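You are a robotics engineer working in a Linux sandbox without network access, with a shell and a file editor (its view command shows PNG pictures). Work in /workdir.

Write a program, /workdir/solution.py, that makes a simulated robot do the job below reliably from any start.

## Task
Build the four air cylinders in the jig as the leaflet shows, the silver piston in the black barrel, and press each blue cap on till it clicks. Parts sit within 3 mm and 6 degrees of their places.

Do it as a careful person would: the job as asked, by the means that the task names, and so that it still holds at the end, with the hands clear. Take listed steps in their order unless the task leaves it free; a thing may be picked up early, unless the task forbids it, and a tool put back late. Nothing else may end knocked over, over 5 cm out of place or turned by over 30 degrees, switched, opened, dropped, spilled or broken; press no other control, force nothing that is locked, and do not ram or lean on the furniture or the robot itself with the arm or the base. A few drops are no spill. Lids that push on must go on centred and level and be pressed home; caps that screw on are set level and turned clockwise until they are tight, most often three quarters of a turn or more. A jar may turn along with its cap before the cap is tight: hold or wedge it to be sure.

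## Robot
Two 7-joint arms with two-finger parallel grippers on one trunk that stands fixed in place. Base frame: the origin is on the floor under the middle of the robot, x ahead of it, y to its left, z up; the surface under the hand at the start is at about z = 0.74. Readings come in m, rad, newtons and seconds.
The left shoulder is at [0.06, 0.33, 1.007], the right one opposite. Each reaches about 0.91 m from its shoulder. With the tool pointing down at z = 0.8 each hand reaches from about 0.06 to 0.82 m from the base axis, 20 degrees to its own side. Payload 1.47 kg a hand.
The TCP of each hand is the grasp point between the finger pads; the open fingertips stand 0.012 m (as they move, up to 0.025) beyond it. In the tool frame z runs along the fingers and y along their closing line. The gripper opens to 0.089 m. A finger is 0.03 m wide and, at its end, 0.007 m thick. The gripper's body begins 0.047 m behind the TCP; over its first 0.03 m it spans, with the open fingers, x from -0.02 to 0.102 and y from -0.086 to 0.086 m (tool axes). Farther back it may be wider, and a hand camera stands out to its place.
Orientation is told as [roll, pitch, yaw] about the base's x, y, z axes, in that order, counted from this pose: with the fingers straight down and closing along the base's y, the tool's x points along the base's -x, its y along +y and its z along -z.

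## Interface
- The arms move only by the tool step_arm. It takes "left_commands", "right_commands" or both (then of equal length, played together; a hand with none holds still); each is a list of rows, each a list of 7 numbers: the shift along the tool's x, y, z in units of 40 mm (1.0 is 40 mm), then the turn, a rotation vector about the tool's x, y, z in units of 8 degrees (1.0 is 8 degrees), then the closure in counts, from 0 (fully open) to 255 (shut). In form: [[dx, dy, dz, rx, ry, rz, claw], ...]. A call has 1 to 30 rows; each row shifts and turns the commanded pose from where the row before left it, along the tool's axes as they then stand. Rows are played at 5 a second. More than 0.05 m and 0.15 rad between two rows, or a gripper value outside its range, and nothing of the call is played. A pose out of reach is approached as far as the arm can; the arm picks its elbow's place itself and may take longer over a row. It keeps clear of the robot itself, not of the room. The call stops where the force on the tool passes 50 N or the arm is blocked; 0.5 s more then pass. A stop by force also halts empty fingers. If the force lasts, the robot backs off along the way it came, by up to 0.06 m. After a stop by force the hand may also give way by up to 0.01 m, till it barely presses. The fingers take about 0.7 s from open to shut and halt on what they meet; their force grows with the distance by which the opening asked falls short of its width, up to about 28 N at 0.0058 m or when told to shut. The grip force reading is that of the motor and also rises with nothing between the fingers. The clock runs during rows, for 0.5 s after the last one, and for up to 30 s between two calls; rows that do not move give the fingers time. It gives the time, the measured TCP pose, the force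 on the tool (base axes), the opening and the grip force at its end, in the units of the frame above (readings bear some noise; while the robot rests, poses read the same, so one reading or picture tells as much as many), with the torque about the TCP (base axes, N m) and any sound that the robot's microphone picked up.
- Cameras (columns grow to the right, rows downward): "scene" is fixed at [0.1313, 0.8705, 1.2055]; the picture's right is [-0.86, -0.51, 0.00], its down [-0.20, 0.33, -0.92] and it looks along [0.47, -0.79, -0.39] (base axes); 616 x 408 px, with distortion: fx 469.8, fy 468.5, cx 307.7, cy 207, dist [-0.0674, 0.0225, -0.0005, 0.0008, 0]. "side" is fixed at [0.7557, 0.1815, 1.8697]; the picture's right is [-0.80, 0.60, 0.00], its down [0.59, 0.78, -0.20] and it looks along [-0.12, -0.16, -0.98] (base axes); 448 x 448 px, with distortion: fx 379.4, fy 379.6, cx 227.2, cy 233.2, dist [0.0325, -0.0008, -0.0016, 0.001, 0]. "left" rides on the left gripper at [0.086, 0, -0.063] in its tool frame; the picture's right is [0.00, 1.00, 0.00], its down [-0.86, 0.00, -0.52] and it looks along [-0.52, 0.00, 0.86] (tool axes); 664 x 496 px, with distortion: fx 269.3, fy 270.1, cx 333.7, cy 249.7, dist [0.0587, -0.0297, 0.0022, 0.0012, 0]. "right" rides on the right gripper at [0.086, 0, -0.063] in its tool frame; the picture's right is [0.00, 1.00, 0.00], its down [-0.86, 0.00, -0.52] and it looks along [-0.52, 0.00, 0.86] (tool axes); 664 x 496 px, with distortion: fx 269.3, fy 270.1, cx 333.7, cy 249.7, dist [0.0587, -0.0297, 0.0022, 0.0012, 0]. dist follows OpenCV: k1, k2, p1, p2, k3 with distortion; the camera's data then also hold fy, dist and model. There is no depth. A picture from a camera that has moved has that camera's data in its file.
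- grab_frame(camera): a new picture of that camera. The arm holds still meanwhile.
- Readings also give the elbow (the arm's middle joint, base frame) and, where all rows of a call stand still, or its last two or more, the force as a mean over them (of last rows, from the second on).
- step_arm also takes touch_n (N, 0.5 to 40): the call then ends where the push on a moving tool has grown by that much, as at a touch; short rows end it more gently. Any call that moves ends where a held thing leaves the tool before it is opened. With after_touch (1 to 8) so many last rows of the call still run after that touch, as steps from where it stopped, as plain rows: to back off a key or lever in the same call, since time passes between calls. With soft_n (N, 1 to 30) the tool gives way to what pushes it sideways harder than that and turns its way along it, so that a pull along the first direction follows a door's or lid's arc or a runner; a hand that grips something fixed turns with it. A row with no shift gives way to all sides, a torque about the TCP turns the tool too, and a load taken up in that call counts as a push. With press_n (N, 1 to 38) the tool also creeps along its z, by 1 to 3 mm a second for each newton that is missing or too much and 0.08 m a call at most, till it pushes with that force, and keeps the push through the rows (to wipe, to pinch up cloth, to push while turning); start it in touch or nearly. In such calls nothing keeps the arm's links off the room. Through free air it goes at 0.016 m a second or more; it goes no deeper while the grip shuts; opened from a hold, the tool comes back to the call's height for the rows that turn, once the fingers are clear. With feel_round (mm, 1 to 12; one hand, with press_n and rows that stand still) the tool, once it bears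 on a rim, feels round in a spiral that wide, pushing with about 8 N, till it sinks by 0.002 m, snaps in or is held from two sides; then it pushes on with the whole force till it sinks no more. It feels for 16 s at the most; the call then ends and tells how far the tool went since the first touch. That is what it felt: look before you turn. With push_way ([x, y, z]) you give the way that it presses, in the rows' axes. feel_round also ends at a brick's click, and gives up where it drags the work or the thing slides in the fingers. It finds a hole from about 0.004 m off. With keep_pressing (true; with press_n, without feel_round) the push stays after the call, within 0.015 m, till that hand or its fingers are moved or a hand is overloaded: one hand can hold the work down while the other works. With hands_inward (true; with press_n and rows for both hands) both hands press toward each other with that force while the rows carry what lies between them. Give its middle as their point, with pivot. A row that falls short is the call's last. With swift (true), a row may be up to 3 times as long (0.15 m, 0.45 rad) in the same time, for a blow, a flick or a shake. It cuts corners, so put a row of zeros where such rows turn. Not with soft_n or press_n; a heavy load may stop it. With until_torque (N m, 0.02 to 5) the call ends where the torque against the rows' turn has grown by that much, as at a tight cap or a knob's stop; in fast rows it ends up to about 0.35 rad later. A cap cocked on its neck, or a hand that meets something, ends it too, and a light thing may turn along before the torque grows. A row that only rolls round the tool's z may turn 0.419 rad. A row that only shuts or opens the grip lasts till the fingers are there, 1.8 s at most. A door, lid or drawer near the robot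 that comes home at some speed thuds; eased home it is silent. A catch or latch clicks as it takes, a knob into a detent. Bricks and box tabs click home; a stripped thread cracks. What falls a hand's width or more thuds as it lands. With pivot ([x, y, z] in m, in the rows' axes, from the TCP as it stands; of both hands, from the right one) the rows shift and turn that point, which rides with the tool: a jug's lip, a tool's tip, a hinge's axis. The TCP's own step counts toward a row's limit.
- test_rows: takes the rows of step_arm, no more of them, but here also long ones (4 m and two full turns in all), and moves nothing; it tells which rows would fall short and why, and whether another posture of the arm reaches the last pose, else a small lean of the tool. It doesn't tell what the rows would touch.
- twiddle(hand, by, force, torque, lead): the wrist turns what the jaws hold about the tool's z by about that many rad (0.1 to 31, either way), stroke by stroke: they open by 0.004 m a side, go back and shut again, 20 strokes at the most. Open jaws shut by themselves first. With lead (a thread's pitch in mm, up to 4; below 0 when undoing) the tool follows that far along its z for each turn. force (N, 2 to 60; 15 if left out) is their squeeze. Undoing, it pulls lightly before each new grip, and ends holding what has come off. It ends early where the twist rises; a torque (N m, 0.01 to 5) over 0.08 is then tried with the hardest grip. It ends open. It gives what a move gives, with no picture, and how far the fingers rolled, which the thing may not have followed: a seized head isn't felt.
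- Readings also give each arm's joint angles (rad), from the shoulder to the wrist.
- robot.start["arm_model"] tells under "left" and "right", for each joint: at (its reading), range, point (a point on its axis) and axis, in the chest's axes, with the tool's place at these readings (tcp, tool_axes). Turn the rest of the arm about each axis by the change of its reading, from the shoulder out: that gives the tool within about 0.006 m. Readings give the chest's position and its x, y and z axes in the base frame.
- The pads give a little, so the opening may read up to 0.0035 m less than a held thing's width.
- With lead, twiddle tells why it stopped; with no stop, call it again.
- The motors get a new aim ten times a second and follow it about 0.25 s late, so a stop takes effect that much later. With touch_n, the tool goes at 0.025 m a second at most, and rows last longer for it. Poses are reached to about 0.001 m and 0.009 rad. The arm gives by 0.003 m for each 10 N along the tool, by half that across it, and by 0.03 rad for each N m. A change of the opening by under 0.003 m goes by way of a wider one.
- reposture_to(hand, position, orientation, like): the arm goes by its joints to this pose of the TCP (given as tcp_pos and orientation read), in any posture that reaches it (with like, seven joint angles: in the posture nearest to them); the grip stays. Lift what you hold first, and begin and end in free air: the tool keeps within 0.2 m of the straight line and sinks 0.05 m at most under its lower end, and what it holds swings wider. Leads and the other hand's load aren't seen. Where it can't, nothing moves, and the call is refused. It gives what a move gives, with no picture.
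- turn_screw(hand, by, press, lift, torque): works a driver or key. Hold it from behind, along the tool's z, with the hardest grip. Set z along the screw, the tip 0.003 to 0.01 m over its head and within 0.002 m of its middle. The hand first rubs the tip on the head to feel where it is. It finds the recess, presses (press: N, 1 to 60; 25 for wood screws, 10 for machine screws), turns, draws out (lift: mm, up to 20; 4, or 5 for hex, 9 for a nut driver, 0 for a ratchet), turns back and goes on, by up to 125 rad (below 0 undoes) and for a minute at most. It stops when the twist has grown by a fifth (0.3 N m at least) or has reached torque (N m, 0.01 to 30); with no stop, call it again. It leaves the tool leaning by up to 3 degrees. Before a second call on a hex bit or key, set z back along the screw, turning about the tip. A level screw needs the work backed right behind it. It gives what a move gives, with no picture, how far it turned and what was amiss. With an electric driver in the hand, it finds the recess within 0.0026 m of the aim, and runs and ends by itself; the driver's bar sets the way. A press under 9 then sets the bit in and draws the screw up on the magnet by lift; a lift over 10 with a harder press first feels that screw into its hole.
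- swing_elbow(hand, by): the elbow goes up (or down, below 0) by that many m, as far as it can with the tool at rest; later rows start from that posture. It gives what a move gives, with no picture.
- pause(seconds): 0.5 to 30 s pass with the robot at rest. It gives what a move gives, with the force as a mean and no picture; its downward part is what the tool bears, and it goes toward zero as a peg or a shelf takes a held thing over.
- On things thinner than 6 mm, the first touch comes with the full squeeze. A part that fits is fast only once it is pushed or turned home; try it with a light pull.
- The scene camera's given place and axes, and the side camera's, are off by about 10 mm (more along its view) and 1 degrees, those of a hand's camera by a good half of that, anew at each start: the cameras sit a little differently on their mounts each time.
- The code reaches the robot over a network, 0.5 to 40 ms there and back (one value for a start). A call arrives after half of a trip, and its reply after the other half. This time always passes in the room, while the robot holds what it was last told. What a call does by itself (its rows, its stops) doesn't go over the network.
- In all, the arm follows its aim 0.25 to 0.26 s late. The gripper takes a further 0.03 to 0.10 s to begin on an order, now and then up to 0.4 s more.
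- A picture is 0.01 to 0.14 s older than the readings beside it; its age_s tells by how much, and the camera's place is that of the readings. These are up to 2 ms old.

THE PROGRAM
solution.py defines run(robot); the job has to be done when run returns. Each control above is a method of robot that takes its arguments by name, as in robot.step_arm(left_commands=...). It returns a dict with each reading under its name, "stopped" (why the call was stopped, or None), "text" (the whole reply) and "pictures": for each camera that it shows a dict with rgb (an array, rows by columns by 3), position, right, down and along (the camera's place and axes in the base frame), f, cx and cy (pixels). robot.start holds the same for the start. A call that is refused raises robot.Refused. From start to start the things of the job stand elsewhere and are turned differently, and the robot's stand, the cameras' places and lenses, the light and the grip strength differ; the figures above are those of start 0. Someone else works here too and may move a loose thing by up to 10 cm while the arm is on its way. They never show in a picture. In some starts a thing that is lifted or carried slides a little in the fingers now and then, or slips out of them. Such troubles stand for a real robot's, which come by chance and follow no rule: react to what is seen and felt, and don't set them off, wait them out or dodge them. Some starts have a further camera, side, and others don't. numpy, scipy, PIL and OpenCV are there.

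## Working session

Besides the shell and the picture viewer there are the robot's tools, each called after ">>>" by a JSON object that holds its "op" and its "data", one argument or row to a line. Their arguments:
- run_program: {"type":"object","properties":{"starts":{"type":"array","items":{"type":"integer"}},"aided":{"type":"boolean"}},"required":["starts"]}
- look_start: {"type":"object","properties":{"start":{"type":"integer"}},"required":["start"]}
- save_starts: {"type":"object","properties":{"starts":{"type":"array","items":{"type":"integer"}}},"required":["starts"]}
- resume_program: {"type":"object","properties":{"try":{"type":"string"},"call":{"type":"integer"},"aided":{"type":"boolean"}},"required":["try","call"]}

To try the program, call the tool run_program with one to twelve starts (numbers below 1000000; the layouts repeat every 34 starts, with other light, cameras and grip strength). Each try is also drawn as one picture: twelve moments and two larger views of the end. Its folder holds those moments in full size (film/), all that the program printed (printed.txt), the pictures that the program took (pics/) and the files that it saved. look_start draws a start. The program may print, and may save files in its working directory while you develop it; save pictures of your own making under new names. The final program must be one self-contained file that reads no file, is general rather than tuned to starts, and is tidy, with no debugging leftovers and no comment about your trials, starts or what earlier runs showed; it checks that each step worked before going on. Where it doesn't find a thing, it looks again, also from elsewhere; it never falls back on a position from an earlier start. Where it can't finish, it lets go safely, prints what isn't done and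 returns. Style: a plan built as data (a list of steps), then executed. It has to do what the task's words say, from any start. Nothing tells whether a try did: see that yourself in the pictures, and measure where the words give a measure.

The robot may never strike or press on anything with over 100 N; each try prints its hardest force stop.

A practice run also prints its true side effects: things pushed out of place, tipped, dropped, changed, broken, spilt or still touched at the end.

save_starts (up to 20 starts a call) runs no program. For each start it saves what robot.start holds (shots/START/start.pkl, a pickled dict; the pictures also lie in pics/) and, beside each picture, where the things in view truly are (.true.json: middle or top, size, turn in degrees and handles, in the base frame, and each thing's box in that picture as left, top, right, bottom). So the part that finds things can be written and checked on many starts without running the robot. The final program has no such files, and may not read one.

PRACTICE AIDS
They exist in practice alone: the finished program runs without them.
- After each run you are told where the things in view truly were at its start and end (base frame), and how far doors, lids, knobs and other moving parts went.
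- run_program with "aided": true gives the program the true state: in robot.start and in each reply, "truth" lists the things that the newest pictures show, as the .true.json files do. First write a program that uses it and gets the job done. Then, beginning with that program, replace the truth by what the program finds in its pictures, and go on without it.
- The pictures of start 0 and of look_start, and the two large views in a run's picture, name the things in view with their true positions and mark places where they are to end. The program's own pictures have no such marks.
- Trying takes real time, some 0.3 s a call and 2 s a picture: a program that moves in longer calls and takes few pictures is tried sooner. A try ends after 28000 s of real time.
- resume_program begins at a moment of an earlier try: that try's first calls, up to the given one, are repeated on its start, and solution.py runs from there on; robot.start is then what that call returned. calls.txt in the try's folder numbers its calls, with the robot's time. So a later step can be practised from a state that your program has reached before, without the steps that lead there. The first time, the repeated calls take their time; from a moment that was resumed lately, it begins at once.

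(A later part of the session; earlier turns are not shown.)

```bash
cd /workdir; cat src/00_head.py src/10_view.py src/20_jig.py src/25_leaflet.py
```

```text
"""Builds four air cylinders in the jig: barrels, then pistons, springs and caps.

The hand cameras are calibrated on the jig, parts are found by their outlines, and every part is
looked at before it is gripped, in the fingers, and again in its place.
"""
from dataclasses import dataclass, replace

import cv2
import numpy as np
from scipy.optimize import least_squares
from scipy.spatial.transform import Rotation

TABLE = 0.74
TRAY_FLOOR, TRAY_RIM, TRAY_HALF = 0.004, 0.012, 0.1135
CLEAR_HEIGHT = TABLE + 0.076
UP = np.array([0.0, 0.0, 1.0])
TOOL_DOWN = np.diag([-1.0, 1.0, -1.0])
CAMERA_POS = np.array([0.0862, 0.0, -0.0628])
CAMERA_ROT = Rotation.from_rotvec([-0.4257, -0.4262, 1.528]).as_matrix()
MAX_OPENING = 0.0889
UPPER_ARM, FOREARM, WRIST_OFFSET, HAND_LENGTH = 0.2977, 0.3512, 0.076, 0.2468

# The jig, in its own frame: origin on the table under the middle of the row of pockets.
POCKET_Y = (0.099, 0.033, -0.033, -0.099)
POCKET_RADIUS = 0.0206
JIG_FLOOR, JIG_TOP = 0.012, 0.021
JIG_BASE = (-0.052, 0.0395, -0.1395, 0.1395)
JIG_PLATE = (-0.032, 0.032, -0.132, 0.132)
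WALL_Y = -0.65  # the bench ends at a wall on the right


class Trouble(Exception):
    """A move or a check did not come out as it should."""


class GiveUp(Exception):
    """A step can't be done."""


def expect_done(stopped):
    if stopped:
        raise Trouble(stopped)


# ---------------------------------------------------------------- geometry

def unit(v):
    return v / (np.linalg.norm(v, axis=-1, keepdims=True) + 1e-12)


def turn(rotvec):
    return Rotation.from_rotvec(rotvec).as_matrix()


def rotvec(rot):
    return Rotation.from_matrix(rot).as_rotvec()


def heading(angle):
    return np.array([np.cos(angle), np.sin(angle), 0.0])


def axes_along(axis):
    """Axes whose third is the given one and whose second is level."""
    return turn(UP * np.arctan2(axis[1], axis[0])) @ turn([0.0, np.arccos(np.clip(axis[2], -1, 1)), 0.0])


def ring(count):
    angles = (np.arange(count) + 0.5) * 2 * np.pi / count
    return np.stack([np.cos(angles), np.sin(angles), 0 * angles], -1)


def at_height(point, z):
    return np.array([point[0], point[1], z])


def raised(point, z):
    return at_height(point, max(point[2], z))


def flat_distance(a, b):
    return np.linalg.norm((np.asarray(a) - b)[..., :2], axis=-1)


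def box_distance(gaps):
    """The signed distance from a box, given the gaps to its faces along each axis."""
    return np.linalg.norm(np.maximum(gaps, 0), axis=-1) + np.minimum(gaps.max(-1), 0)


def rectangle(bounds, z, spacing):
    """Points and tangents along the sides of a level rectangle."""
    x0, x1, y0, y1 = bounds
    corners = np.array([[x0, y0, z], [x1, y0, z], [x1, y1, z], [x0, y1, z], [x0, y0, z]])
    points, tangents = [], []
    for a, b in zip(corners, corners[1:]):
        for share in np.linspace(0, 1, int(np.linalg.norm(b - a) / spacing) + 2)[1:-1]:
            points.append(a + share * (b - a))
            tangents.append(unit(b - a))
    return np.array(points), np.array(tangents)


def tool_rot(yaw, tilt=0.0):
    """Tool axes with a level closing line; a positive tilt raises the camera's side."""
    return turn(UP * yaw) @ turn([0.0, tilt, 0.0]) @ TOOL_DOWN


def orientation(rot):
    """Roll, pitch and yaw of tool axes, as the robot counts them."""
    return Rotation.from_matrix(rot @ TOOL_DOWN).as_euler("xyz")


def tip_reach(opening):
    """How far the fingertips stand beyond the TCP; they swing on a 55 mm link."""
    spread = 0.0355 - (MAX_OPENING - opening) / 2
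    return min(np.sqrt(0.055 ** 2 - spread ** 2) - 0.0298, 0.0248)


# ---------------------------------------------------------------- pictures

def sample(image, uv, mode=cv2.INTER_LINEAR):
    """The image's values at an array of pixel positions; zero outside the image."""
    values = cv2.remap(image, uv.reshape(-1, uv.shape[-2], 2).astype(np.float32), None, mode)
    return values.reshape(uv.shape[:-1] + image.shape[2:])


def edge_field(rgb):
    """Edge direction as (cos, sin) of the doubled angle; faint edges count nearly in full."""
    level = np.log(rgb + 25)
    gx = cv2.Sobel(level, cv2.CV_32F, 1, 0, scale=1 / 8)
    gy = cv2.Sobel(level, cv2.CV_32F, 0, 1, scale=1 / 8)
    xx, xy, yy = (gx * gx).sum(2), (gx * gy).sum(2), (gy * gy).sum(2)
    strength = xx + yy
    floor = 0.025 ** 2 + 6 * np.median(strength) + 0.3 * cv2.GaussianBlur(strength, (0, 0), 1.5)
    return np.stack([xx - yy, 2 * xy], -1) / (strength + floor)[..., None]


def ripple_field(grey):
    """Near 1 on fine bright and dark lines, such as a spring's coils, and near 0 elsewhere."""
    level = np.log(grey + 25)
    patch = cv2.getStructuringElement(cv2.MORPH_ELLIPSE, (5, 5))
    ripple = (cv2.morphologyEx(level, cv2.MORPH_CLOSE, patch) - cv2.morphologyEx(level, cv2.MORPH_OPEN, patch)) ** 2
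    return cv2.GaussianBlur(ripple / (ripple + 0.1 ** 2), (0, 0), 1)


class Mount:
    """Where a hand camera sits on its tool: a shift and a turn away from the nominal place."""

    def __init__(self):
        self.set(np.zeros(6))

    def set(self, error):
        self.error = error
        self.pos = CAMERA_POS + error[:3]
        self.rot = turn(error[3:]) @ CAMERA_ROT


class View:
    """A hand camera's picture, with the tool pose and the opening that it was taken at."""

    def __init__(self, picture, mount, tool_pos, tool_axes, opening):
        self.lens, self.mount = picture, mount
        self.tool_pos, self.tool_axes = tool_pos, tool_axes
        self.rgb = cv2.GaussianBlur(picture["rgb"].astype(np.float32), (0, 0), 0.6)
        self.clear = self._clear_of_fingers(opening)
        self.edges = {0: edge_field(self.rgb)}
        self.grey = self.rgb.mean(2)
        self.texture = ripple_field(self.grey)

    @property
    def eye(self):
        return self.tool_pos + self.tool_axes @ self.mount.pos

    def project(self, points):
        """Pixel positions; points far outside the field of view get one outside the picture."""
        q = (points - self.eye) @ (self.tool_axes @ self.mount.rot)
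        depth = np.maximum(q[..., 2], 1e-4)
        x, y = q[..., 0] / depth, q[..., 1] / depth
        k1, k2, p1, p2, k3 = self.lens["dist"]
        r2 = x * x + y * y
        held = np.minimum(r2, 2.8)
        scale = 1 + held * (k1 + held * (k2 + held * k3))
        near = held / np.maximum(r2, 1e-12)
        u = x * scale + near * (2 * p1 * x * y + p2 * (r2 + 2 * x * x))
        v = y * scale + near * (p1 * (r2 + 2 * y * y) + 2 * p2 * x * y)
        uv = np.stack([self.lens["f"] * u + self.lens["cx"], self.lens["fy"] * v + self.lens["cy"]], -1)
        return np.clip(uv, -20000, 20000)

    def project_moved(self, points, shifts):
        """Pixel positions of a small set of points after each of many short shifts."""
        middle, along = points.mean(0), self.tool_axes @ self.mount.rot[:, 2]
        scale = ((middle - self.eye) @ along) / np.maximum((middle + shifts - self.eye) @ along, 0.01)
        pattern = np.vstack([np.tile(np.eye(2), len(points)), (self.project(points) - self.project(middle)).ravel()])
        places = np.c_[self.project(middle + shifts), scale]
        return (places.astype(np.float32) @ pattern.astype(np.float32)).reshape(len(shifts), -1, 2)

    def shows(self, uv):
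        """Which pixel positions are inside the picture and not covered by the fingers."""
        return sample(self.clear, uv, cv2.INTER_NEAREST) > 0

    def brightness(self, uv):
        return np.log(sample(self.grey, uv) + 25)

    def trace(self, points, tangents):
        """Pixel positions of points on an outline, and the outline's normals there."""
        uv = self.project(points)
        along = unit(self.project(points + 1e-4 * tangents) - uv)
        return uv, np.stack([along[..., 1], -along[..., 0]], -1)

    def agreement(self, points, tangents, shifts=None, blur=0):
        """For each outline point: how well an edge follows it (-1 to 1), and whether it shows."""
        if blur not in self.edges:
            self.edges[blur] = cv2.GaussianBlur(self.edges[0], (0, 0), blur)
        uv, normal = self.trace(points, tangents)
        if shifts is not None:
            uv = self.project_moved(points, shifts)
        field, (nx, ny) = sample(self.edges[blur], uv), np.moveaxis(normal.astype(np.float32), -1, 0)
        return field[..., 0] * (nx * nx - ny * ny) + field[..., 1] * (2 * nx * ny), self.shows(uv)

    def nearest_edges(self, points, tangents, reach):
        """Searches across an outline for edges; gives which were found, where, and the normals."""
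        uv, normal = self.trace(points, tangents)
        steps = np.arange(-reach - 0.5, reach + 0.51, 0.25)
        profile = sample(self.rgb, uv[:, None] + normal[:, None] * steps[:, None], cv2.INTER_CUBIC)
        slope = np.linalg.norm(profile[:, 4:] - profile[:, :-4], axis=2)
        steps, index = steps[2:-2], np.arange(len(uv))
        best = (slope * np.exp(-0.5 * (steps / reach) ** 2)).argmax(1)
        for _ in range(3):
            best = np.clip(best, 1, len(steps) - 2)
            here = slope[index, best]
            best = best + (slope[index, best + 1] > here) - 1 * (slope[index, best - 1] > here)
        found = (best > 0) & (best < len(steps) - 1) & self.shows(uv)
        best = np.clip(best, 1, len(steps) - 2)
        before, peak, after = (slope[index, best + k] for k in (-1, 0, 1))
        offset = steps[best] + 0.25 * np.clip(0.5 * (before - after) / (before - 2 * peak + after - 1e-6), -1, 1)
        return found & (peak > 4), uv + normal * offset[:, None], normal

    def _clear_of_fingers(self, opening):
        clear = np.zeros(self.rgb.shape[:2], np.uint8)
        clear[4:-4, 4:-4] = 1
        tip, inner = tip_reach(opening), opening / 2
        sections = [(tip + 0.001, 0.0165, inner - 0.001, inner + 0.008),
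                    (tip - 0.036, 0.0165, inner - 0.001, inner + 0.013),
                    (tip - 0.052, 0.019, inner - 0.001, inner + 0.022),
                    (-0.07, 0.02, inner / 3, 0.06 + inner / 3)]
        for side in (-1, 1):
            for pair in zip(sections, sections[1:]):
                corners = np.array([[x, side * y, z] for z, half, *across in pair
                                    for x in (-half, half) for y in across])
                uv = self.project(self.tool_pos + corners @ self.tool_axes.T)
                cv2.fillConvexPoly(clear, cv2.convexHull(uv.astype(np.int32)), 0)
        return clear


def lattice(*axes):
    """All combinations of the given values, one in each row."""
    return np.stack(np.meshgrid(*axes, indexing="ij"), -1).reshape(-1, len(axes))


def span(limit, step):
    count = int(round(limit / step))
    return np.arange(-count, count + 1) * step


def fit_edges(views, outline, values, spread, reaches):
    """Adjusts values until outline(view, values) lies on the edges of all views.

    outline gives points, tangents and which of them can be seen. spread is how far each value is
    expected to be off; reaches are the search widths in pixels, one for each round. Gives the
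    values and the share of outline points that ended on an edge.
    """
    prior, spread, share = np.array(values, float), np.array(spread, float), 0.0
    values = prior
    for reach in reaches:
        matches, expected = [], 0
        for view in views:
            points, tangents, seen = outline(view, values)
            found, uv, normal = view.nearest_edges(points, tangents, reach)
            expected += np.sum(seen & view.shows(uv))
            matches.append((view, found & seen, uv[found & seen], normal[found & seen]))

        def residuals(trial):
            gaps = [((view.project(outline(view, trial)[0][used]) - uv) * normal).sum(1)
                    for view, used, uv, normal in matches]
            return np.concatenate(gaps + [0.3 * (trial - prior) / spread])

        fit = least_squares(residuals, values, loss="cauchy", f_scale=reach / 4, x_scale=spread, max_nfev=6)
        values = fit.x
        share = np.sum(np.abs(fit.fun[:-len(prior)]) < 0.8) / max(expected, 1)
    return values, share


# ---------------------------------------------------------------- the jig

class Jig:
    """The jig's place on the table, and the edges of it that the cameras are calibrated on."""

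    def __init__(self, x=0.0, y=0.0, yaw=0.0):
        self.move_to(x, y, yaw)
        labels = [rectangle((-0.0494, -0.0346, y - 0.0109, y + 0.0109), JIG_FLOOR, 0.003) for y in POCKET_Y]
        floors = [(ring(32) * POCKET_RADIUS + [0, y, JIG_FLOOR], np.cross(UP, ring(32))) for y in POCKET_Y]
        edges = labels + floors + [rectangle(JIG_PLATE, JIG_TOP, 0.006)]
        self.points, self.tangents = (np.vstack(column) for column in zip(*edges))

    def move_to(self, x, y, yaw):
        self.pos, self.yaw, self.rot = np.array([x, y, TABLE]), yaw, turn(UP * yaw)

    def to_base(self, points):
        return self.pos + np.asarray(points) @ self.rot.T

    def from_base(self, points):
        return (points - self.pos) @ self.rot

    def pocket(self, index):
        """The middle of a pocket's floor."""
        return self.to_base([0.0, POCKET_Y[index], JIG_FLOOR])

    def covers(self, points, margin=0.0):
        x, y, _ = self.from_base(points).T
        return (x > JIG_BASE[0] - margin) & (x < JIG_BASE[1] + margin) & (np.abs(y) < JIG_BASE[3] + margin)

    def surface(self):
        plate = lattice(np.linspace(*JIG_PLATE[:2], 9), np.linspace(*JIG_PLATE[2:], 45), [JIG_TOP])
        lugs = lattice(span(0.012, 0.006), np.outer([-1, 1], JIG_BASE[3] + np.arange(1, 5) * 0.005).ravel(), [0.009])
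        return self.to_base(np.vstack([plate, lugs, rectangle(JIG_BASE, JIG_FLOOR, 0.004)[0]]))

    def outline(self, eye):
        sight = self.from_base(eye) - self.points
        at_top = self.points + sight * ((JIG_TOP - self.points[:, 2]) / sight[:, 2])[:, None]
        off_middle = np.min([np.hypot(at_top[:, 0], at_top[:, 1] - y) for y in POCKET_Y], axis=0)
        over_plate = (np.abs(at_top[:, 0]) < JIG_PLATE[1] + 0.002) & (off_middle > POCKET_RADIUS - 0.002)
        seen = (self.points[:, 2] == JIG_TOP) | ~over_plate
        return self.to_base(self.points), self.tangents @ self.rot.T, seen


def search_outline(views, points, tangents, low, high):
    """How well a level outline's edges agree at its best place between two corners, and that x, y and yaw."""
    cell = 0.002
    half = int(np.linalg.norm(points, axis=1).max() / cell) + 1
    xs, ys = (np.arange(low[k] - half * cell, high[k] + half * cell, cell) for k in (0, 1))
    heights, level = np.unique(points[:, 2], return_inverse=True)
    layers = []
    for z in heights:
        grid = lattice(xs, ys, [TABLE + z]).reshape(len(xs), len(ys), 3)
        along, count = np.zeros((4, len(xs), len(ys))), 1e-6
        for view in views:
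            for k in range(4):
                agree, shown = view.agreement(grid, heading(k * np.pi / 4))
                along[k] += agree * shown
            count = count + 2 * shown
        layers += [(along[0] - along[2]) / count, (along[1] - along[3]) / count]
    layers = cv2.GaussianBlur(np.stack(layers, -1).astype(np.float32), (0, 0), 0.7)
    best = (-1.0, None)
    for yaw in span(np.pi / 4, 0.015):
        row, column, _ = (np.round(points @ turn(UP * yaw).T / cell).astype(int) + half).T
        angle = 2 * (np.arctan2(tangents[:, 1], tangents[:, 0]) + yaw)
        pattern = np.zeros((2 * half + 1, 2 * half + 1, layers.shape[2]), np.float32)
        pattern[row, column, 2 * level], pattern[row, column, 2 * level + 1] = np.cos(angle), np.sin(angle)
        _, score, _, (j, i) = cv2.minMaxLoc(cv2.matchTemplate(layers, pattern, cv2.TM_CCORR) / len(points))
        if score > best[0]:
            best = (score, (xs[i + half], ys[j + half], yaw))
    return best


def search_jig(view):
    """How well the jig's edges agree at its best place in one view, and the jig at that place."""
    jig = Jig()
    score, place = search_outline([view], jig.points, jig.tangents, (0.4, -0.44), (0.8, 0.44))
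    jig.move_to(*place)
    return score, jig


def fit_jig(jig, views, reaches, mounts=()):
    """Fits the jig's place, and that of the given camera mounts, to the views."""
    def outline(view, values):
        jig.move_to(*values[:3])
        if view.mount in mounts:
            first = 3 + 6 * mounts.index(view.mount)
            view.mount.set(values[first:first + 6])
        return jig.outline(view.eye)

    values = np.concatenate([jig.pos[:2], [jig.yaw]] + [mount.error for mount in mounts])
    spread = [0.02, 0.02, 0.1] + ([0.005] * 3 + [0.01] * 3) * len(mounts)
    values, share = fit_edges(views, outline, values, spread, reaches)
    for view in views:
        outline(view, values)
    return share


def calibrate(jig, views):
    """Finds a hand camera's mount, and the jig's exact place, from close views at several yaws."""
    mount = views[0].mount
    shifts = lattice(span(0.036, 0.003), span(0.036, 0.003), span(0.018, 0.003))
    terms, seen_off = [], []
    for view in views:
        points, tangents, seen = jig.outline(view.eye)
        agree, shown = view.agreement(points[seen][::2] + shifts[:, None], tangents[seen][::2], blur=2)
        seen_off.append(shifts[(agree * shown).sum(1).argmax()])
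        terms.append(np.hstack([np.eye(3)[:, :2], -view.tool_axes]))
    terms, seen_off = np.vstack(terms), np.concatenate(seen_off)
    step = least_squares(lambda trial: terms @ trial - seen_off, np.zeros(5), loss="soft_l1", f_scale=0.002).x
    jig.move_to(*(jig.pos[:2] + step[:2]), jig.yaw)
    mount.set(mount.error + np.r_[step[2:], 0, 0, 0])
    return fit_jig(jig, views, (6, 5, 4, 3, 2, 1.5), [mount])


class Leaflet:
    """The leaflet leans on its stand behind the jig; the hands have to keep off it."""
    WIDTH, LENGTH, FOOT, LEAN = 0.42, 0.297, 0.005, np.radians(60)

    def __init__(self, jig, views):
        """Finds it as a rectangle that is lighter inside than outside."""
        self.place = np.r_[jig.to_base([0.24, 0, 0])[:2], jig.yaw]
        for limits, step in (((0.1, 0.2, 0.3), 0.0125), ((0.02, 0.02, 0.06), 0.004), ((0.005, 0.005, 0.02), 0.0015)):
            trials = self.place + lattice(span(limits[0], step), span(limits[1], step), span(limits[2], 4 * step))
            inside, outside = (self._on_sheet(trials, self._border(margin)) for margin in (-step - 0.001, step + 0.001))
            contrast = np.zeros(len(trials))
            for view in views:
                on, off = view.project(inside), view.project(outside)
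                gain = np.log((sample(view.rgb, on)[..., 0] + 10) / (sample(view.rgb, off)[..., 0] + 10))
                contrast += (np.clip(gain, -0.6, 0.6) * view.shows(on) * view.shows(off)).sum(1)
            self.place = trials[contrast.argmax()]

    def surface(self):
        sheet = lattice(np.linspace(-0.003, self.LENGTH + 0.003, 25), np.linspace(-0.51, 0.51, 44) * self.WIDTH)
        return self._on_sheet(self.place[None], sheet)[0] - 0.004 * heading(self.place[2])

    def covers(self, point):
        back, left, _ = (point - self.place) @ turn(UP * self.place[2])
        return back > -0.003 and abs(left) < self.WIDTH / 2 + 0.003

    def _border(self, margin):
        return np.vstack([lattice([-margin], np.linspace(-0.48, 0.48, 14) * self.WIDTH),
                          lattice(np.linspace(0.03, 0.9, 7) * self.LENGTH, np.array([-1, 1]) * (self.WIDTH / 2 + margin))])

    def _on_sheet(self, places, sheet):
        """Points of the sheet (up it, to the left) in the base frame, for each of its places."""
        back, left, z = sheet[:, 0] * np.cos(self.LEAN), sheet[:, 1], TABLE + self.FOOT + sheet[:, 0] * np.sin(self.LEAN)
        x, y, yaw = places.T[..., None]
        return np.stack(np.broadcast_arrays(x + back * np.cos(yaw) - left * np.sin(yaw),
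                                            y + back * np.sin(yaw) + left * np.cos(yaw), z), -1)


class Tray:
    """A square tray, found by its rim near a given place."""

    def __init__(self, views, near):
        points, tangents = rectangle((-TRAY_HALF, TRAY_HALF) * 2, TRAY_RIM, 0.004)
        self.score, (x, y, yaw) = search_outline(best_views(views, near, 4), points, tangents, near - 0.2, near + 0.2)
        self.pos, self.rot = np.array([x, y, TABLE]), turn(UP * yaw)
        self.rim = self.pos + points @ self.rot.T
        print("tray", round(self.score, 2), self.pos.round(3), round(yaw, 2))  # DBG

    def covers(self, point):
        return np.abs((point - self.pos) @ self.rot)[:2].max() < TRAY_HALF
```

```bash
cd /workdir; cat src/30_parts.py src/40_bench.py
```

```text
# ---------------------------------------------------------------- the parts

@dataclass(frozen=True)
class Shape:
    """A turned part: stacked drums (radius, from, to) and further circles (radius, height) on them."""
    name: str
    drums: tuple
    circles: tuple = ()
    colours: tuple = ()
    usual_score: float = 1.0
    grip_width: float = 0.0
    grip_heights: tuple = ()  # where the fingers can hold it to move it about, the best first
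    tip_height: float = 0.0  # where the fingertips end when it is gripped for the jig

    @property
    def radius(self):
        return max(self.drums)[0]

    @property
    def height(self):
        return self.drums[-1][2]

    def outline(self, base, axis, eye):
        """Points and tangents of the part's edges, and which of them can be seen from the eye."""
        across = unit(np.cross(axis, eye - base))
        axes = np.array([np.cross(across, axis), across, axis])
        eye = axes @ (eye - base)
        points, tangents = [], []
        for radius, z in [(radius, z) for radius, *ends in self.drums for z in ends] + list(self.circles):
            points.append(ring(int(8 + 1400 * radius)) * radius + UP * z)
            tangents.append(np.cross(UP, points[-1]) / radius)
        for radius, low, high in self.drums:
            heights = np.linspace(low, high, int((high - low) / 0.003) + 2)[1:-1]
            for angle in np.arccos(radius / max(eye[0], radius)) * np.array([-1, 1]):
                points.append(radius * heading(angle) + UP * heights[:, None])
                tangents.append(np.tile(UP, (len(heights), 1)))
        points, tangents = np.vstack(points), np.vstack(tangents)
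        return base + points @ axes, tangents @ axes, ~self.hides(points, eye)

    def hides(self, points, eye):
        """Which points the part hides from the eye, all in the part's own frame."""
        sight = eye - points
        hidden = np.zeros(len(points), bool)
        closest = -(points[:, :2] * sight[:, :2]).sum(1) / ((sight[:, :2] ** 2).sum(1) + 1e-12)
        for radius, low, high in self.drums:
            ends = (np.array([[low + 1e-4], [high - 1e-4]]) - points[:, 2]) / (sight[:, 2] + 1e-12)
            enters, leaves = np.clip(np.sort(ends, axis=0), 0, 1)
            deepest = points + sight * np.clip(closest, enters, leaves)[:, None]
            hidden |= (leaves > enters) & (np.hypot(deepest[:, 0], deepest[:, 1]) < radius - 1e-4)
        return hidden

    def evidence(self, view, base, axis, shifts, blur):
        """How much the view looks like this part after each of the shifts, and what share of it shows."""
        points, tangents, seen = self.outline(base, axis, view.eye)
        used = np.flatnonzero(seen)[::3 if blur > 1.5 else 1]
        agree, shown = view.agreement(points[used], tangents[used], shifts, blur)
        return (agree * shown).mean(1), shown.mean(1)

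    def resting_axes(self):
        """The ways in which it can rest on flat ground."""
        (foot, _, shoulder), (top, _, height) = self.drums[0], self.drums[-1]
        lying = ring(24) - UP * max(foot - top, 0) / max(height - shoulder, 0.001)
        return np.vstack([UP, unit(lying)] + [-UP] * (top >= foot))


class Coil(Shape):
    """A spring has no clean outline: it is known by the ripple of its wire and by its turns."""

    def evidence(self, view, base, axis, shifts, blur):
        wire = Shape("", ((self.radius - 0.001, 0.001, self.height - 0.001),),
                     tuple((self.radius - 0.001, z) for z in np.linspace(0, self.height, 5)[1:-1]))
        margin = max(0.002, 4.5 * np.linalg.norm(view.eye - base) / view.lens["f"])
        halo = Shape("", ((self.radius + margin, -margin / 2, self.height + margin / 2),))
        around = halo.outline(base, axis, view.eye)[0]
        rim = cv2.convexHull(view.project(around).astype(np.float32))
        around = around[[cv2.pointPolygonTest(rim, uv, True) < 0.5 for uv in view.project(around).tolist()]]
        on, off = (view.project_moved(points, shifts) for points in (wire.outline(base, axis, view.eye)[0], around))
        shown, clear = view.shows(on), view.shows(off)
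        clutter = (sample(view.texture, off) * clear).sum(1) / np.maximum(clear.sum(1), 1)
        ripple = (sample(view.texture, on) * shown).mean(1) - clutter * shown.mean(1)
        if axis[2] > 0.7:
            return ripple + self.top_turn(view, base, axis, shifts), shown.mean(1)
        return ripple + 0.5 * wire.evidence(view, base, axis, shifts, 1.5)[0], shown.mean(1)

    def top_turn(self, view, base, axis, shifts):
        """How much brighter the top turn of the wire is than what lies to both sides of it."""
        circle, top = ring(24) @ axes_along(axis).T, base + (self.height - 0.0008) * axis
        uv = [view.project_moved(top + (self.radius - 0.0007 + off) * circle, shifts) for off in (-0.002, 0.0, 0.002)]
        inner, wire, outer = map(view.brightness, uv)
        return (np.clip(wire - (inner + outer) / 2, -0.3, 0.3) * view.shows(uv[1])).mean(1)


BARREL = Shape("barrel", ((0.01985, 0.0, 0.0346),), ((0.0157, 0.0349),), ("red", "silver", "black"),
               usual_score=0.64, grip_width=0.0397, grip_heights=(0.024, 0.031, 0.016, 0.008), tip_height=0.015)
PISTON = Shape("piston", ((0.01425, 0.0, 0.0056), (0.0048, 0.0056, 0.0465)), (), ("black",),
               usual_score=0.64, grip_width=0.0096, grip_heights=(0.031, 0.041, 0.022), tip_height=0.0335)
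SLIM_PISTON = replace(PISTON, drums=((0.0111, 0.0, 0.0056), PISTON.drums[1]), colours=("silver",), usual_score=0.52)
SPRING = Coil("spring", ((0.0082, 0.0, 0.019),), (), ("silver", "black"),
              usual_score=0.62, grip_width=0.0165, grip_heights=(0.011, 0.016, 0.005), tip_height=0.009)
CAP = Shape("cap", ((0.0146, 0.0, 0.0041), (0.0199, 0.0041, 0.0125)), ((0.00535, 0.0125), (0.00535, 0.0)), ("blue",),
            usual_score=0.72, grip_width=0.0398, grip_heights=(0.0083, 0.0115, 0.0052), tip_height=0.005)
SHAPES = (BARREL, PISTON, SLIM_PISTON, SPRING, CAP)
ROD = Shape("rod", ((0.0048, 0.032, 0.0465),), usual_score=0.55)
ANY_AXIS = np.vstack([np.sin(lean) * ring(1 + int(19 * np.sin(lean))) + np.cos(lean) * UP
                      for lean in np.linspace(0, np.pi, 11)])


@dataclass(eq=False)
class Part:
    """A part as it was seen: the middle of its foot, its axis, and how well it matched."""
    shape: Shape
    base: np.ndarray
    axis: np.ndarray
    score: float = 0.0
    colour: str = ""
    inspected: bool = False
    rgb = np.zeros(3)  # DBG

    def __str__(self):
        return f"{self.colour} {self.shape.name}"

    def at(self, height):
        return self.base + height * self.axis

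    @property
    def middle(self):
        return self.at(self.shape.height / 2)

    @property
    def lean(self):
        return np.arccos(np.clip(self.axis[2], -1, 1))

    @property
    def rot(self):
        return axes_along(self.axis)

    def contains(self, points, margin):
        x, y, z = ((points - self.base) @ self.rot).T
        return np.any([(np.hypot(x, y) < radius + margin) & (z > low - margin) & (z < high + margin)
                       for radius, low, high in self.shape.drums], axis=0)

    def turned(self, axis):
        """The part with another axis through the same middle."""
        return replace(self, base=self.middle - axis * self.shape.height / 2, axis=axis)

    def surface(self):
        points = [radius * ring(int(4 + 1000 * radius)) + UP * z for radius, low, high in self.shape.drums
                  for z in np.linspace(low, high + 0.001, int((high - low) / 0.012) + 2)]
        return self.base + np.vstack(points) @ self.rot.T


def ranked(parts):
    return sorted(parts, key=lambda part: -part.score)


def best_views(views, point, count=5):
    showing = [view for view in views if view.shows(view.project(point + 0.012 * ring(6))).any()]
    return sorted(showing, key=lambda view: np.linalg.norm(view.eye - point))[:count]


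def best_match(views, part, shifts, blur=0):
    """The part, moved by that one of the shifts which suits the views best."""
    total, weight, full = np.zeros(len(shifts)), np.zeros(len(shifts)), 1e-6
    for view in views:
        nearness = 1 / np.linalg.norm(view.eye - part.middle) ** 2
        agree, shown = part.shape.evidence(view, part.base, part.axis, shifts, blur)
        total, weight, full = total + nearness * agree, weight + nearness * shown, max(full, nearness * shown.max())
    scores = total / np.maximum(weight, 0.8 * full)
    return replace(part, base=part.base + shifts[scores.argmax()], score=float(scores.max()) / part.shape.usual_score)


def best_of(views, parts, shifts, blur):
    """The best match for each of the poses of a part, the best first. A spring's upper end counts as its top."""
    parts = [part for part in parts if len(shifts) and (part.shape is not SPRING or part.axis[2] > -0.2)]
    return ranked(best_match(views, part, shifts, blur) for part in parts)


def refined(views, part):
    """The best match in place and direction that is near a rough one."""
    for step, blur in ((0.14, 1.5), (0.07, 0.8), (0.035, 0)):
        axes = unit(part.axis + lattice(span(2 * step, step), span(2 * step, step), [0]) @ part.rot.T)
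        part = best_of(views, map(part.turned, axes), 0.01 * lattice(*[span(2 * step, step)] * 3), blur)[0]
    return part


def colour_of(views, part):
    """Red, blue, black or silver, judged against what lies around; views from straight above glare."""
    own, around = [], []
    on_part = np.array([part.at(share * part.shape.height) for share in np.linspace(0.4, 0.9, 8)])
    if part.shape in (BARREL, CAP):
        on_part = part.at(0.7 * part.shape.height) + 0.013 * ring(12) @ part.rot.T
    for view in [view for view in views if unit(view.eye - part.middle)[2] < 0.95] or views:
        uv, beside = view.project(on_part), view.project(at_height(part.middle, TABLE) + 0.045 * ring(24))
        if view.shows(uv).sum() > 3 and view.shows(beside).any():
            own.append(np.percentile(sample(view.rgb, uv[None])[0, view.shows(uv)], 40, axis=0) + 3)
            around.append(np.median(sample(view.rgb, beside[None])[0, view.shows(beside)]) + 3)
    if not own:
        return ""
    red, green, blue = np.percentile(np.array(own) / np.array(around)[:, None], 35, axis=0)
    part.rgb = np.array([red, green, blue])  # DBG
    if red > 1.7 * green:
        return "red"
    if blue > 1.4 * red and blue > 0.97 * green and blue > 0.7:
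        return "blue"
    return "black" if green < 0.47 else "silver"


def spring_on(view, piston):
    """How plainly a spring's top turn crosses the rod of a piston that stands in its barrel (0 to 1)."""
    toward = unit(at_height(view.eye - piston.base, 0))
    arc = np.array([turn(UP * angle) @ toward for angle in span(1.2, 0.15)])
    middles = piston.base + lattice(span(0.0021, 0.0003), span(0.0021, 0.0003), [0.0243])[:, None]
    inner, wire, outer = (view.brightness(view.project(middles + radius * arc)) for radius in (0.006, 0.0075, 0.009))
    ridge = np.clip(wire - (inner + outer) / 2, -0.3, 0.3).mean(1).max()
    front = piston.at(np.arange(0.01, 0.03, 0.001)[:, None, None]) + ROD.radius * arc[5:-5]
    rod = view.brightness(view.project(front)).mean(1)
    return (ridge + min(np.abs(rod[4:] - rod[:-4]).max(), 0.3)) / 0.55


def drift(before, now, part):
    """By how many pixels a held part has moved between two views."""
    mask, reach = np.zeros_like(now.clear), 12
    for radius, *ends in part.shape.drums:
        rims = part.base + np.vstack([radius * ring(24) + UP * z for z in ends]) @ part.rot.T
        cv2.fillConvexPoly(mask, cv2.convexHull(now.project(rims).round().astype(np.int32)), 1)
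    mask = cv2.dilate(mask, np.ones((3, 3))) & cv2.erode(now.clear, np.ones((3, 3)))
    padded = np.pad(now.edges[0], ((reach, reach), (0, 0), (0, 0)))
    scores = cv2.matchTemplate(padded, before.edges[0] * mask[..., None], cv2.TM_CCORR)
    return abs(int(scores.argmax()) - reach)


def likely_places(views, shape, low, high):
    """Places between two corners where a standing part's most telling circle shows."""
    cell = 0.0015
    xs, ys = np.arange(low[0] - 0.025, high[0] + 0.025, cell), np.arange(low[1] - 0.025, high[1] + 0.025, cell)
    radius, _, z = max(shape.drums)
    grid = lattice(xs, ys, [TABLE + 0.002 + (z / 2 if shape is SPRING else z)]).reshape(len(xs), len(ys), 3)
    total, weight = 0.0, 6.0
    for view in views:
        uv = view.project(grid).astype(np.float32)
        nearness = view.shows(uv) / ((grid - view.eye) ** 2).sum(-1)
        total = total + nearness[..., None] * (sample(view.texture, uv)[..., None] if shape is SPRING
                                               else edge_field(sample(view.rgb, uv)))
        weight = weight + nearness
    field = (total / weight[..., None]).astype(np.float32)
    dx, dy = np.meshgrid(span(0.024, cell), span(0.024, cell))
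    away, angle = np.hypot(dx, dy), 2 * np.arctan2(dy, dx)
    band = np.exp(-0.5 * ((away - radius) / 0.001) ** 2)
    if shape is SPRING:
        core, halo = away < radius, np.abs(away - 2 * radius) < 0.003
        kernels = [core / core.sum() - halo / halo.sum()]
    else:
        kernels = [band * np.cos(angle) / band.sum(), band * np.sin(angle) / band.sum()]
    response = sum(cv2.filter2D(field[..., k], -1, kernel) for k, kernel in enumerate(kernels))
    peaks = (response == cv2.dilate(response, np.ones((9, 9)))) & (response > 0.06)
    return [at_height(place, TABLE) for place in grid[peaks][np.argsort(-response[peaks])]]


# ---------------------------------------------------------------- the bench

TILE = 0.042  # the side of the squares in which a fallen part is searched for


class Bench:
    """All that is known to stand on the table."""

    def __init__(self, jig, views):
        self.jig, self.leaflet = jig, Leaflet(jig, views)
        self.empty_jig_views = best_views(views, jig.pos, 10)
        trays = [Tray(views, jig.to_base([0.0, 0.36 * side, 0.0])) for side in (-1, 1)]
        self.trays = [tray for tray in trays if tray.score > 0.3]
        self.fixtures = np.vstack([jig.surface(), self.leaflet.surface()] + [tray.rim for tray in self.trays])
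        self.loose = []
        self.built = [[] for _ in POCKET_Y]
        self.doubtful = self.take_stock(views, jig.pos - [0.28, 0.58, 0], jig.pos + [0.36, 0.58, 0], count=20)

    def parts(self):
        return sum(self.built, self.loose)

    def obstacles(self, near, within=0.25, without=None):
        points = np.vstack([self.fixtures] + [part.surface() for part in self.parts() if part is not without])
        return points[flat_distance(points, near) < within]

    def open_ground(self, shape, place):
        """Not on the leaflet or the jig, whose screw heads pass for springs."""
        x, y, _ = self.jig.from_base(place)
        return not (self.leaflet.covers(place) or self.jig.covers(place)
                    or (shape is SPRING and abs(x) < 0.012 and abs(y) < JIG_BASE[3] + 0.018))

    def floor(self, place):
        return TABLE + TRAY_FLOOR * any(tray.covers(place) for tray in self.trays)

    def resting(self, shape, place, axis=UP):
        """A part with its middle over the place and its lowest point on the ground."""
        part = Part(shape, place - axis * shape.height / 2, axis)
        lowest = min(z * axis[2] - radius * np.sin(part.lean) for radius, *ends in shape.drums for z in ends)
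        return replace(part, base=at_height(part.base, self.floor(place) - lowest))

    def touches_fixture(self, part):
        return flat_distance(self.fixtures, part.middle).min() < part.shape.radius + 0.002

    def is_vacant(self, middles):
        """Which of the points lie outside the jig's base, its barrels and caps, and all loose parts."""
        vacant = ~self.jig.covers(middles) | (middles[..., 2] > TABLE + JIG_FLOOR + 0.005)
        for part in self.parts():
            if part in self.loose or part.shape in (BARREL, CAP):
                vacant &= ~part.contains(middles, 0.005 if part in self.loose else 0.001)
        return vacant

    def has_room(self, part):
        return all(flat_distance(part.middle, other.middle) > part.shape.radius + other.shape.radius - 0.002
                   for other in self.loose)

    def fit(self, views, part, within):
        """The best fit of a part that is known but for a level shift."""
        views = best_views(views, part.middle)
        rough = best_match(views, part, lattice(span(within, 0.001), span(within, 0.001), [0]), blur=1.5)
        part = best_match(views, rough, lattice(span(0.0015, 0.0003), span(0.0015, 0.0003), [0]))
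        part.colour = colour_of(views, part)
        return part

    def rough_on_ground(self, views, shape, place):
        """Rough fits round a place of a part that stands or lies on flat ground."""
        shifts = lattice(span(TILE / 2, 0.003), span(TILE / 2, 0.003), [0])
        parts = [self.resting(shape, place, axis) for axis in shape.resting_axes()]
        return best_of(views, parts, shifts[self.is_vacant(parts[1].middle + shifts)], blur=2)[:3]

    def rough_perched(self, views, shape, place):
        """Rough fits round a place of a part that leans or lies on other things."""
        support = self.obstacles(place, within=TILE)[:, 2]
        if not len(support):
            return []
        heights = np.arange(TABLE + 0.006, min(support.max() + shape.height / 2 + 0.006, CLEAR_HEIGHT), 0.003)
        middles = at_height(place, 0) + lattice(span(TILE / 2, 0.003), span(TILE / 2, 0.003), heights)
        part = Part(shape, middles.mean(0) - UP * shape.height / 2, UP)
        return best_of(views, map(part.turned, ANY_AXIS), middles[self.is_vacant(middles)] - part.middle, blur=2)[:3]

    def discounted(self, fit):
        """The fit with a lower score where the empty jig looked like that part too."""
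        if not self.jig.covers(fit.middle, 0.025):
            return fit
        before = best_match(best_views(self.empty_jig_views, fit.middle, 3), fit, lattice(*[span(0.003, 0.003)] * 3))
        return replace(fit, score=fit.score - max(before.score - 0.25, 0))

    def take_stock(self, views, low, high, count, least=0.55):
        """Adds the standing parts that the views show between two corners; gives the doubtful ones."""
        found, doubtful = [], []
        for shape in SHAPES:
            guesses = [self.resting(shape, place) for place in likely_places(views, shape, low, high)
                       if self.open_ground(shape, place)]
            found += [self.fit(views, guess, 0.004) for guess in list(filter(self.has_room, guesses))[:count]]
        for part in sorted(found, key=lambda fit: (fit.shape is SPRING, -fit.score)):
            if part.score > 0.3 and part.colour in part.shape.colours and self.has_room(part):
                (self.loose if part.score > least else doubtful).append(part)
                print("found" if part.score > least else "doubt", part, part.base.round(4), round(part.score, 2), part.rgb.round(2))  # DBG
        return doubtful

    def forget_missing(self, views, near):
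        """Drops the parts near a place that the views no longer show."""
        for part in [part for part in self.loose if flat_distance(part.middle, near) < 0.15]:
            if len(best_views(views, part.middle)) > 1 and self.fit(views, part, 0.002).score < 0.4:
                print("forgot", part, part.base.round(4))  # DBG
                self.loose.remove(part)

    def inspect(self, views, part):
        """Finds out whether a part that seemed to stand does so, or leans, lies or is upside down."""
        self.loose.remove(part)
        best = upright = self.fit(views, self.resting(part.shape, part.middle), 0.004)
        rough = self.rough_on_ground(views, part.shape, part.middle) + self.rough_perched(views, part.shape, part.middle)
        for fit in (refined(views, fit) for fit in rough):
            print("  inspect", part, round(upright.score, 2), round(fit.score, 2), fit.middle.round(4), fit.axis.round(2))  # DBG
            if fit.lean > 0.08 and fit.score > max(best.score, upright.score + 0.1):
                best = fit
        self.loose.append(replace(best, colour=part.colour, inspected=True))

    def find_fallen(self, views, shape, colour, near):
        """Searches round a place for one part, in any pose."""
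        tiles = [place for place in at_height(near, TABLE) + lattice(span(3 * TILE, TILE), span(3 * TILE, TILE), [0])
                 if not self.leaflet.covers(place) and len(best_views(views, place)) > 1]
        colours, fits = (colour,) if colour in ("red", "blue") else ("black", "silver"), []
        for search, enough in ((self.rough_on_ground, 0.85), (self.rough_perched, 0.6)):
            rough = ranked(self.discounted(fit) for place in tiles for fit in search(views, shape, place)
                           if colour_of(views, fit) in colours)
            fits += [self.discounted(refined(views, fit)) for fit in rough[:20]]
            fits = ranked(fit for fit in fits if self.is_vacant(fit.middle))
            print("  fallen", [(round(fit.score, 2), fit.middle.round(3).tolist(), fit.axis.round(2).tolist()) for fit in fits[:3]])  # DBG
            if fits and fits[0].score > enough:
                self.loose.append(replace(fits[0], colour=colour or "silver", inspected=True))
                return

    def free_spots(self):
        """Places in front of the jig that both hands reach, the roomiest first."""
        spots = self.jig.pos * [1, 0.3, 1] + lattice(np.arange(-0.2, -0.09, 0.02), span(0.12, 0.02), [0])
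        room = np.array([flat_distance(self.obstacles(spot), spot).min(initial=0.08) for spot in spots])
        order = np.argsort(0.1 * np.abs(spots[:, 1] - spots[:, 1].mean()) - room)
        return [at_height(spots[k], self.floor(spots[k])) for k in order if room[k] > 0.03]
```

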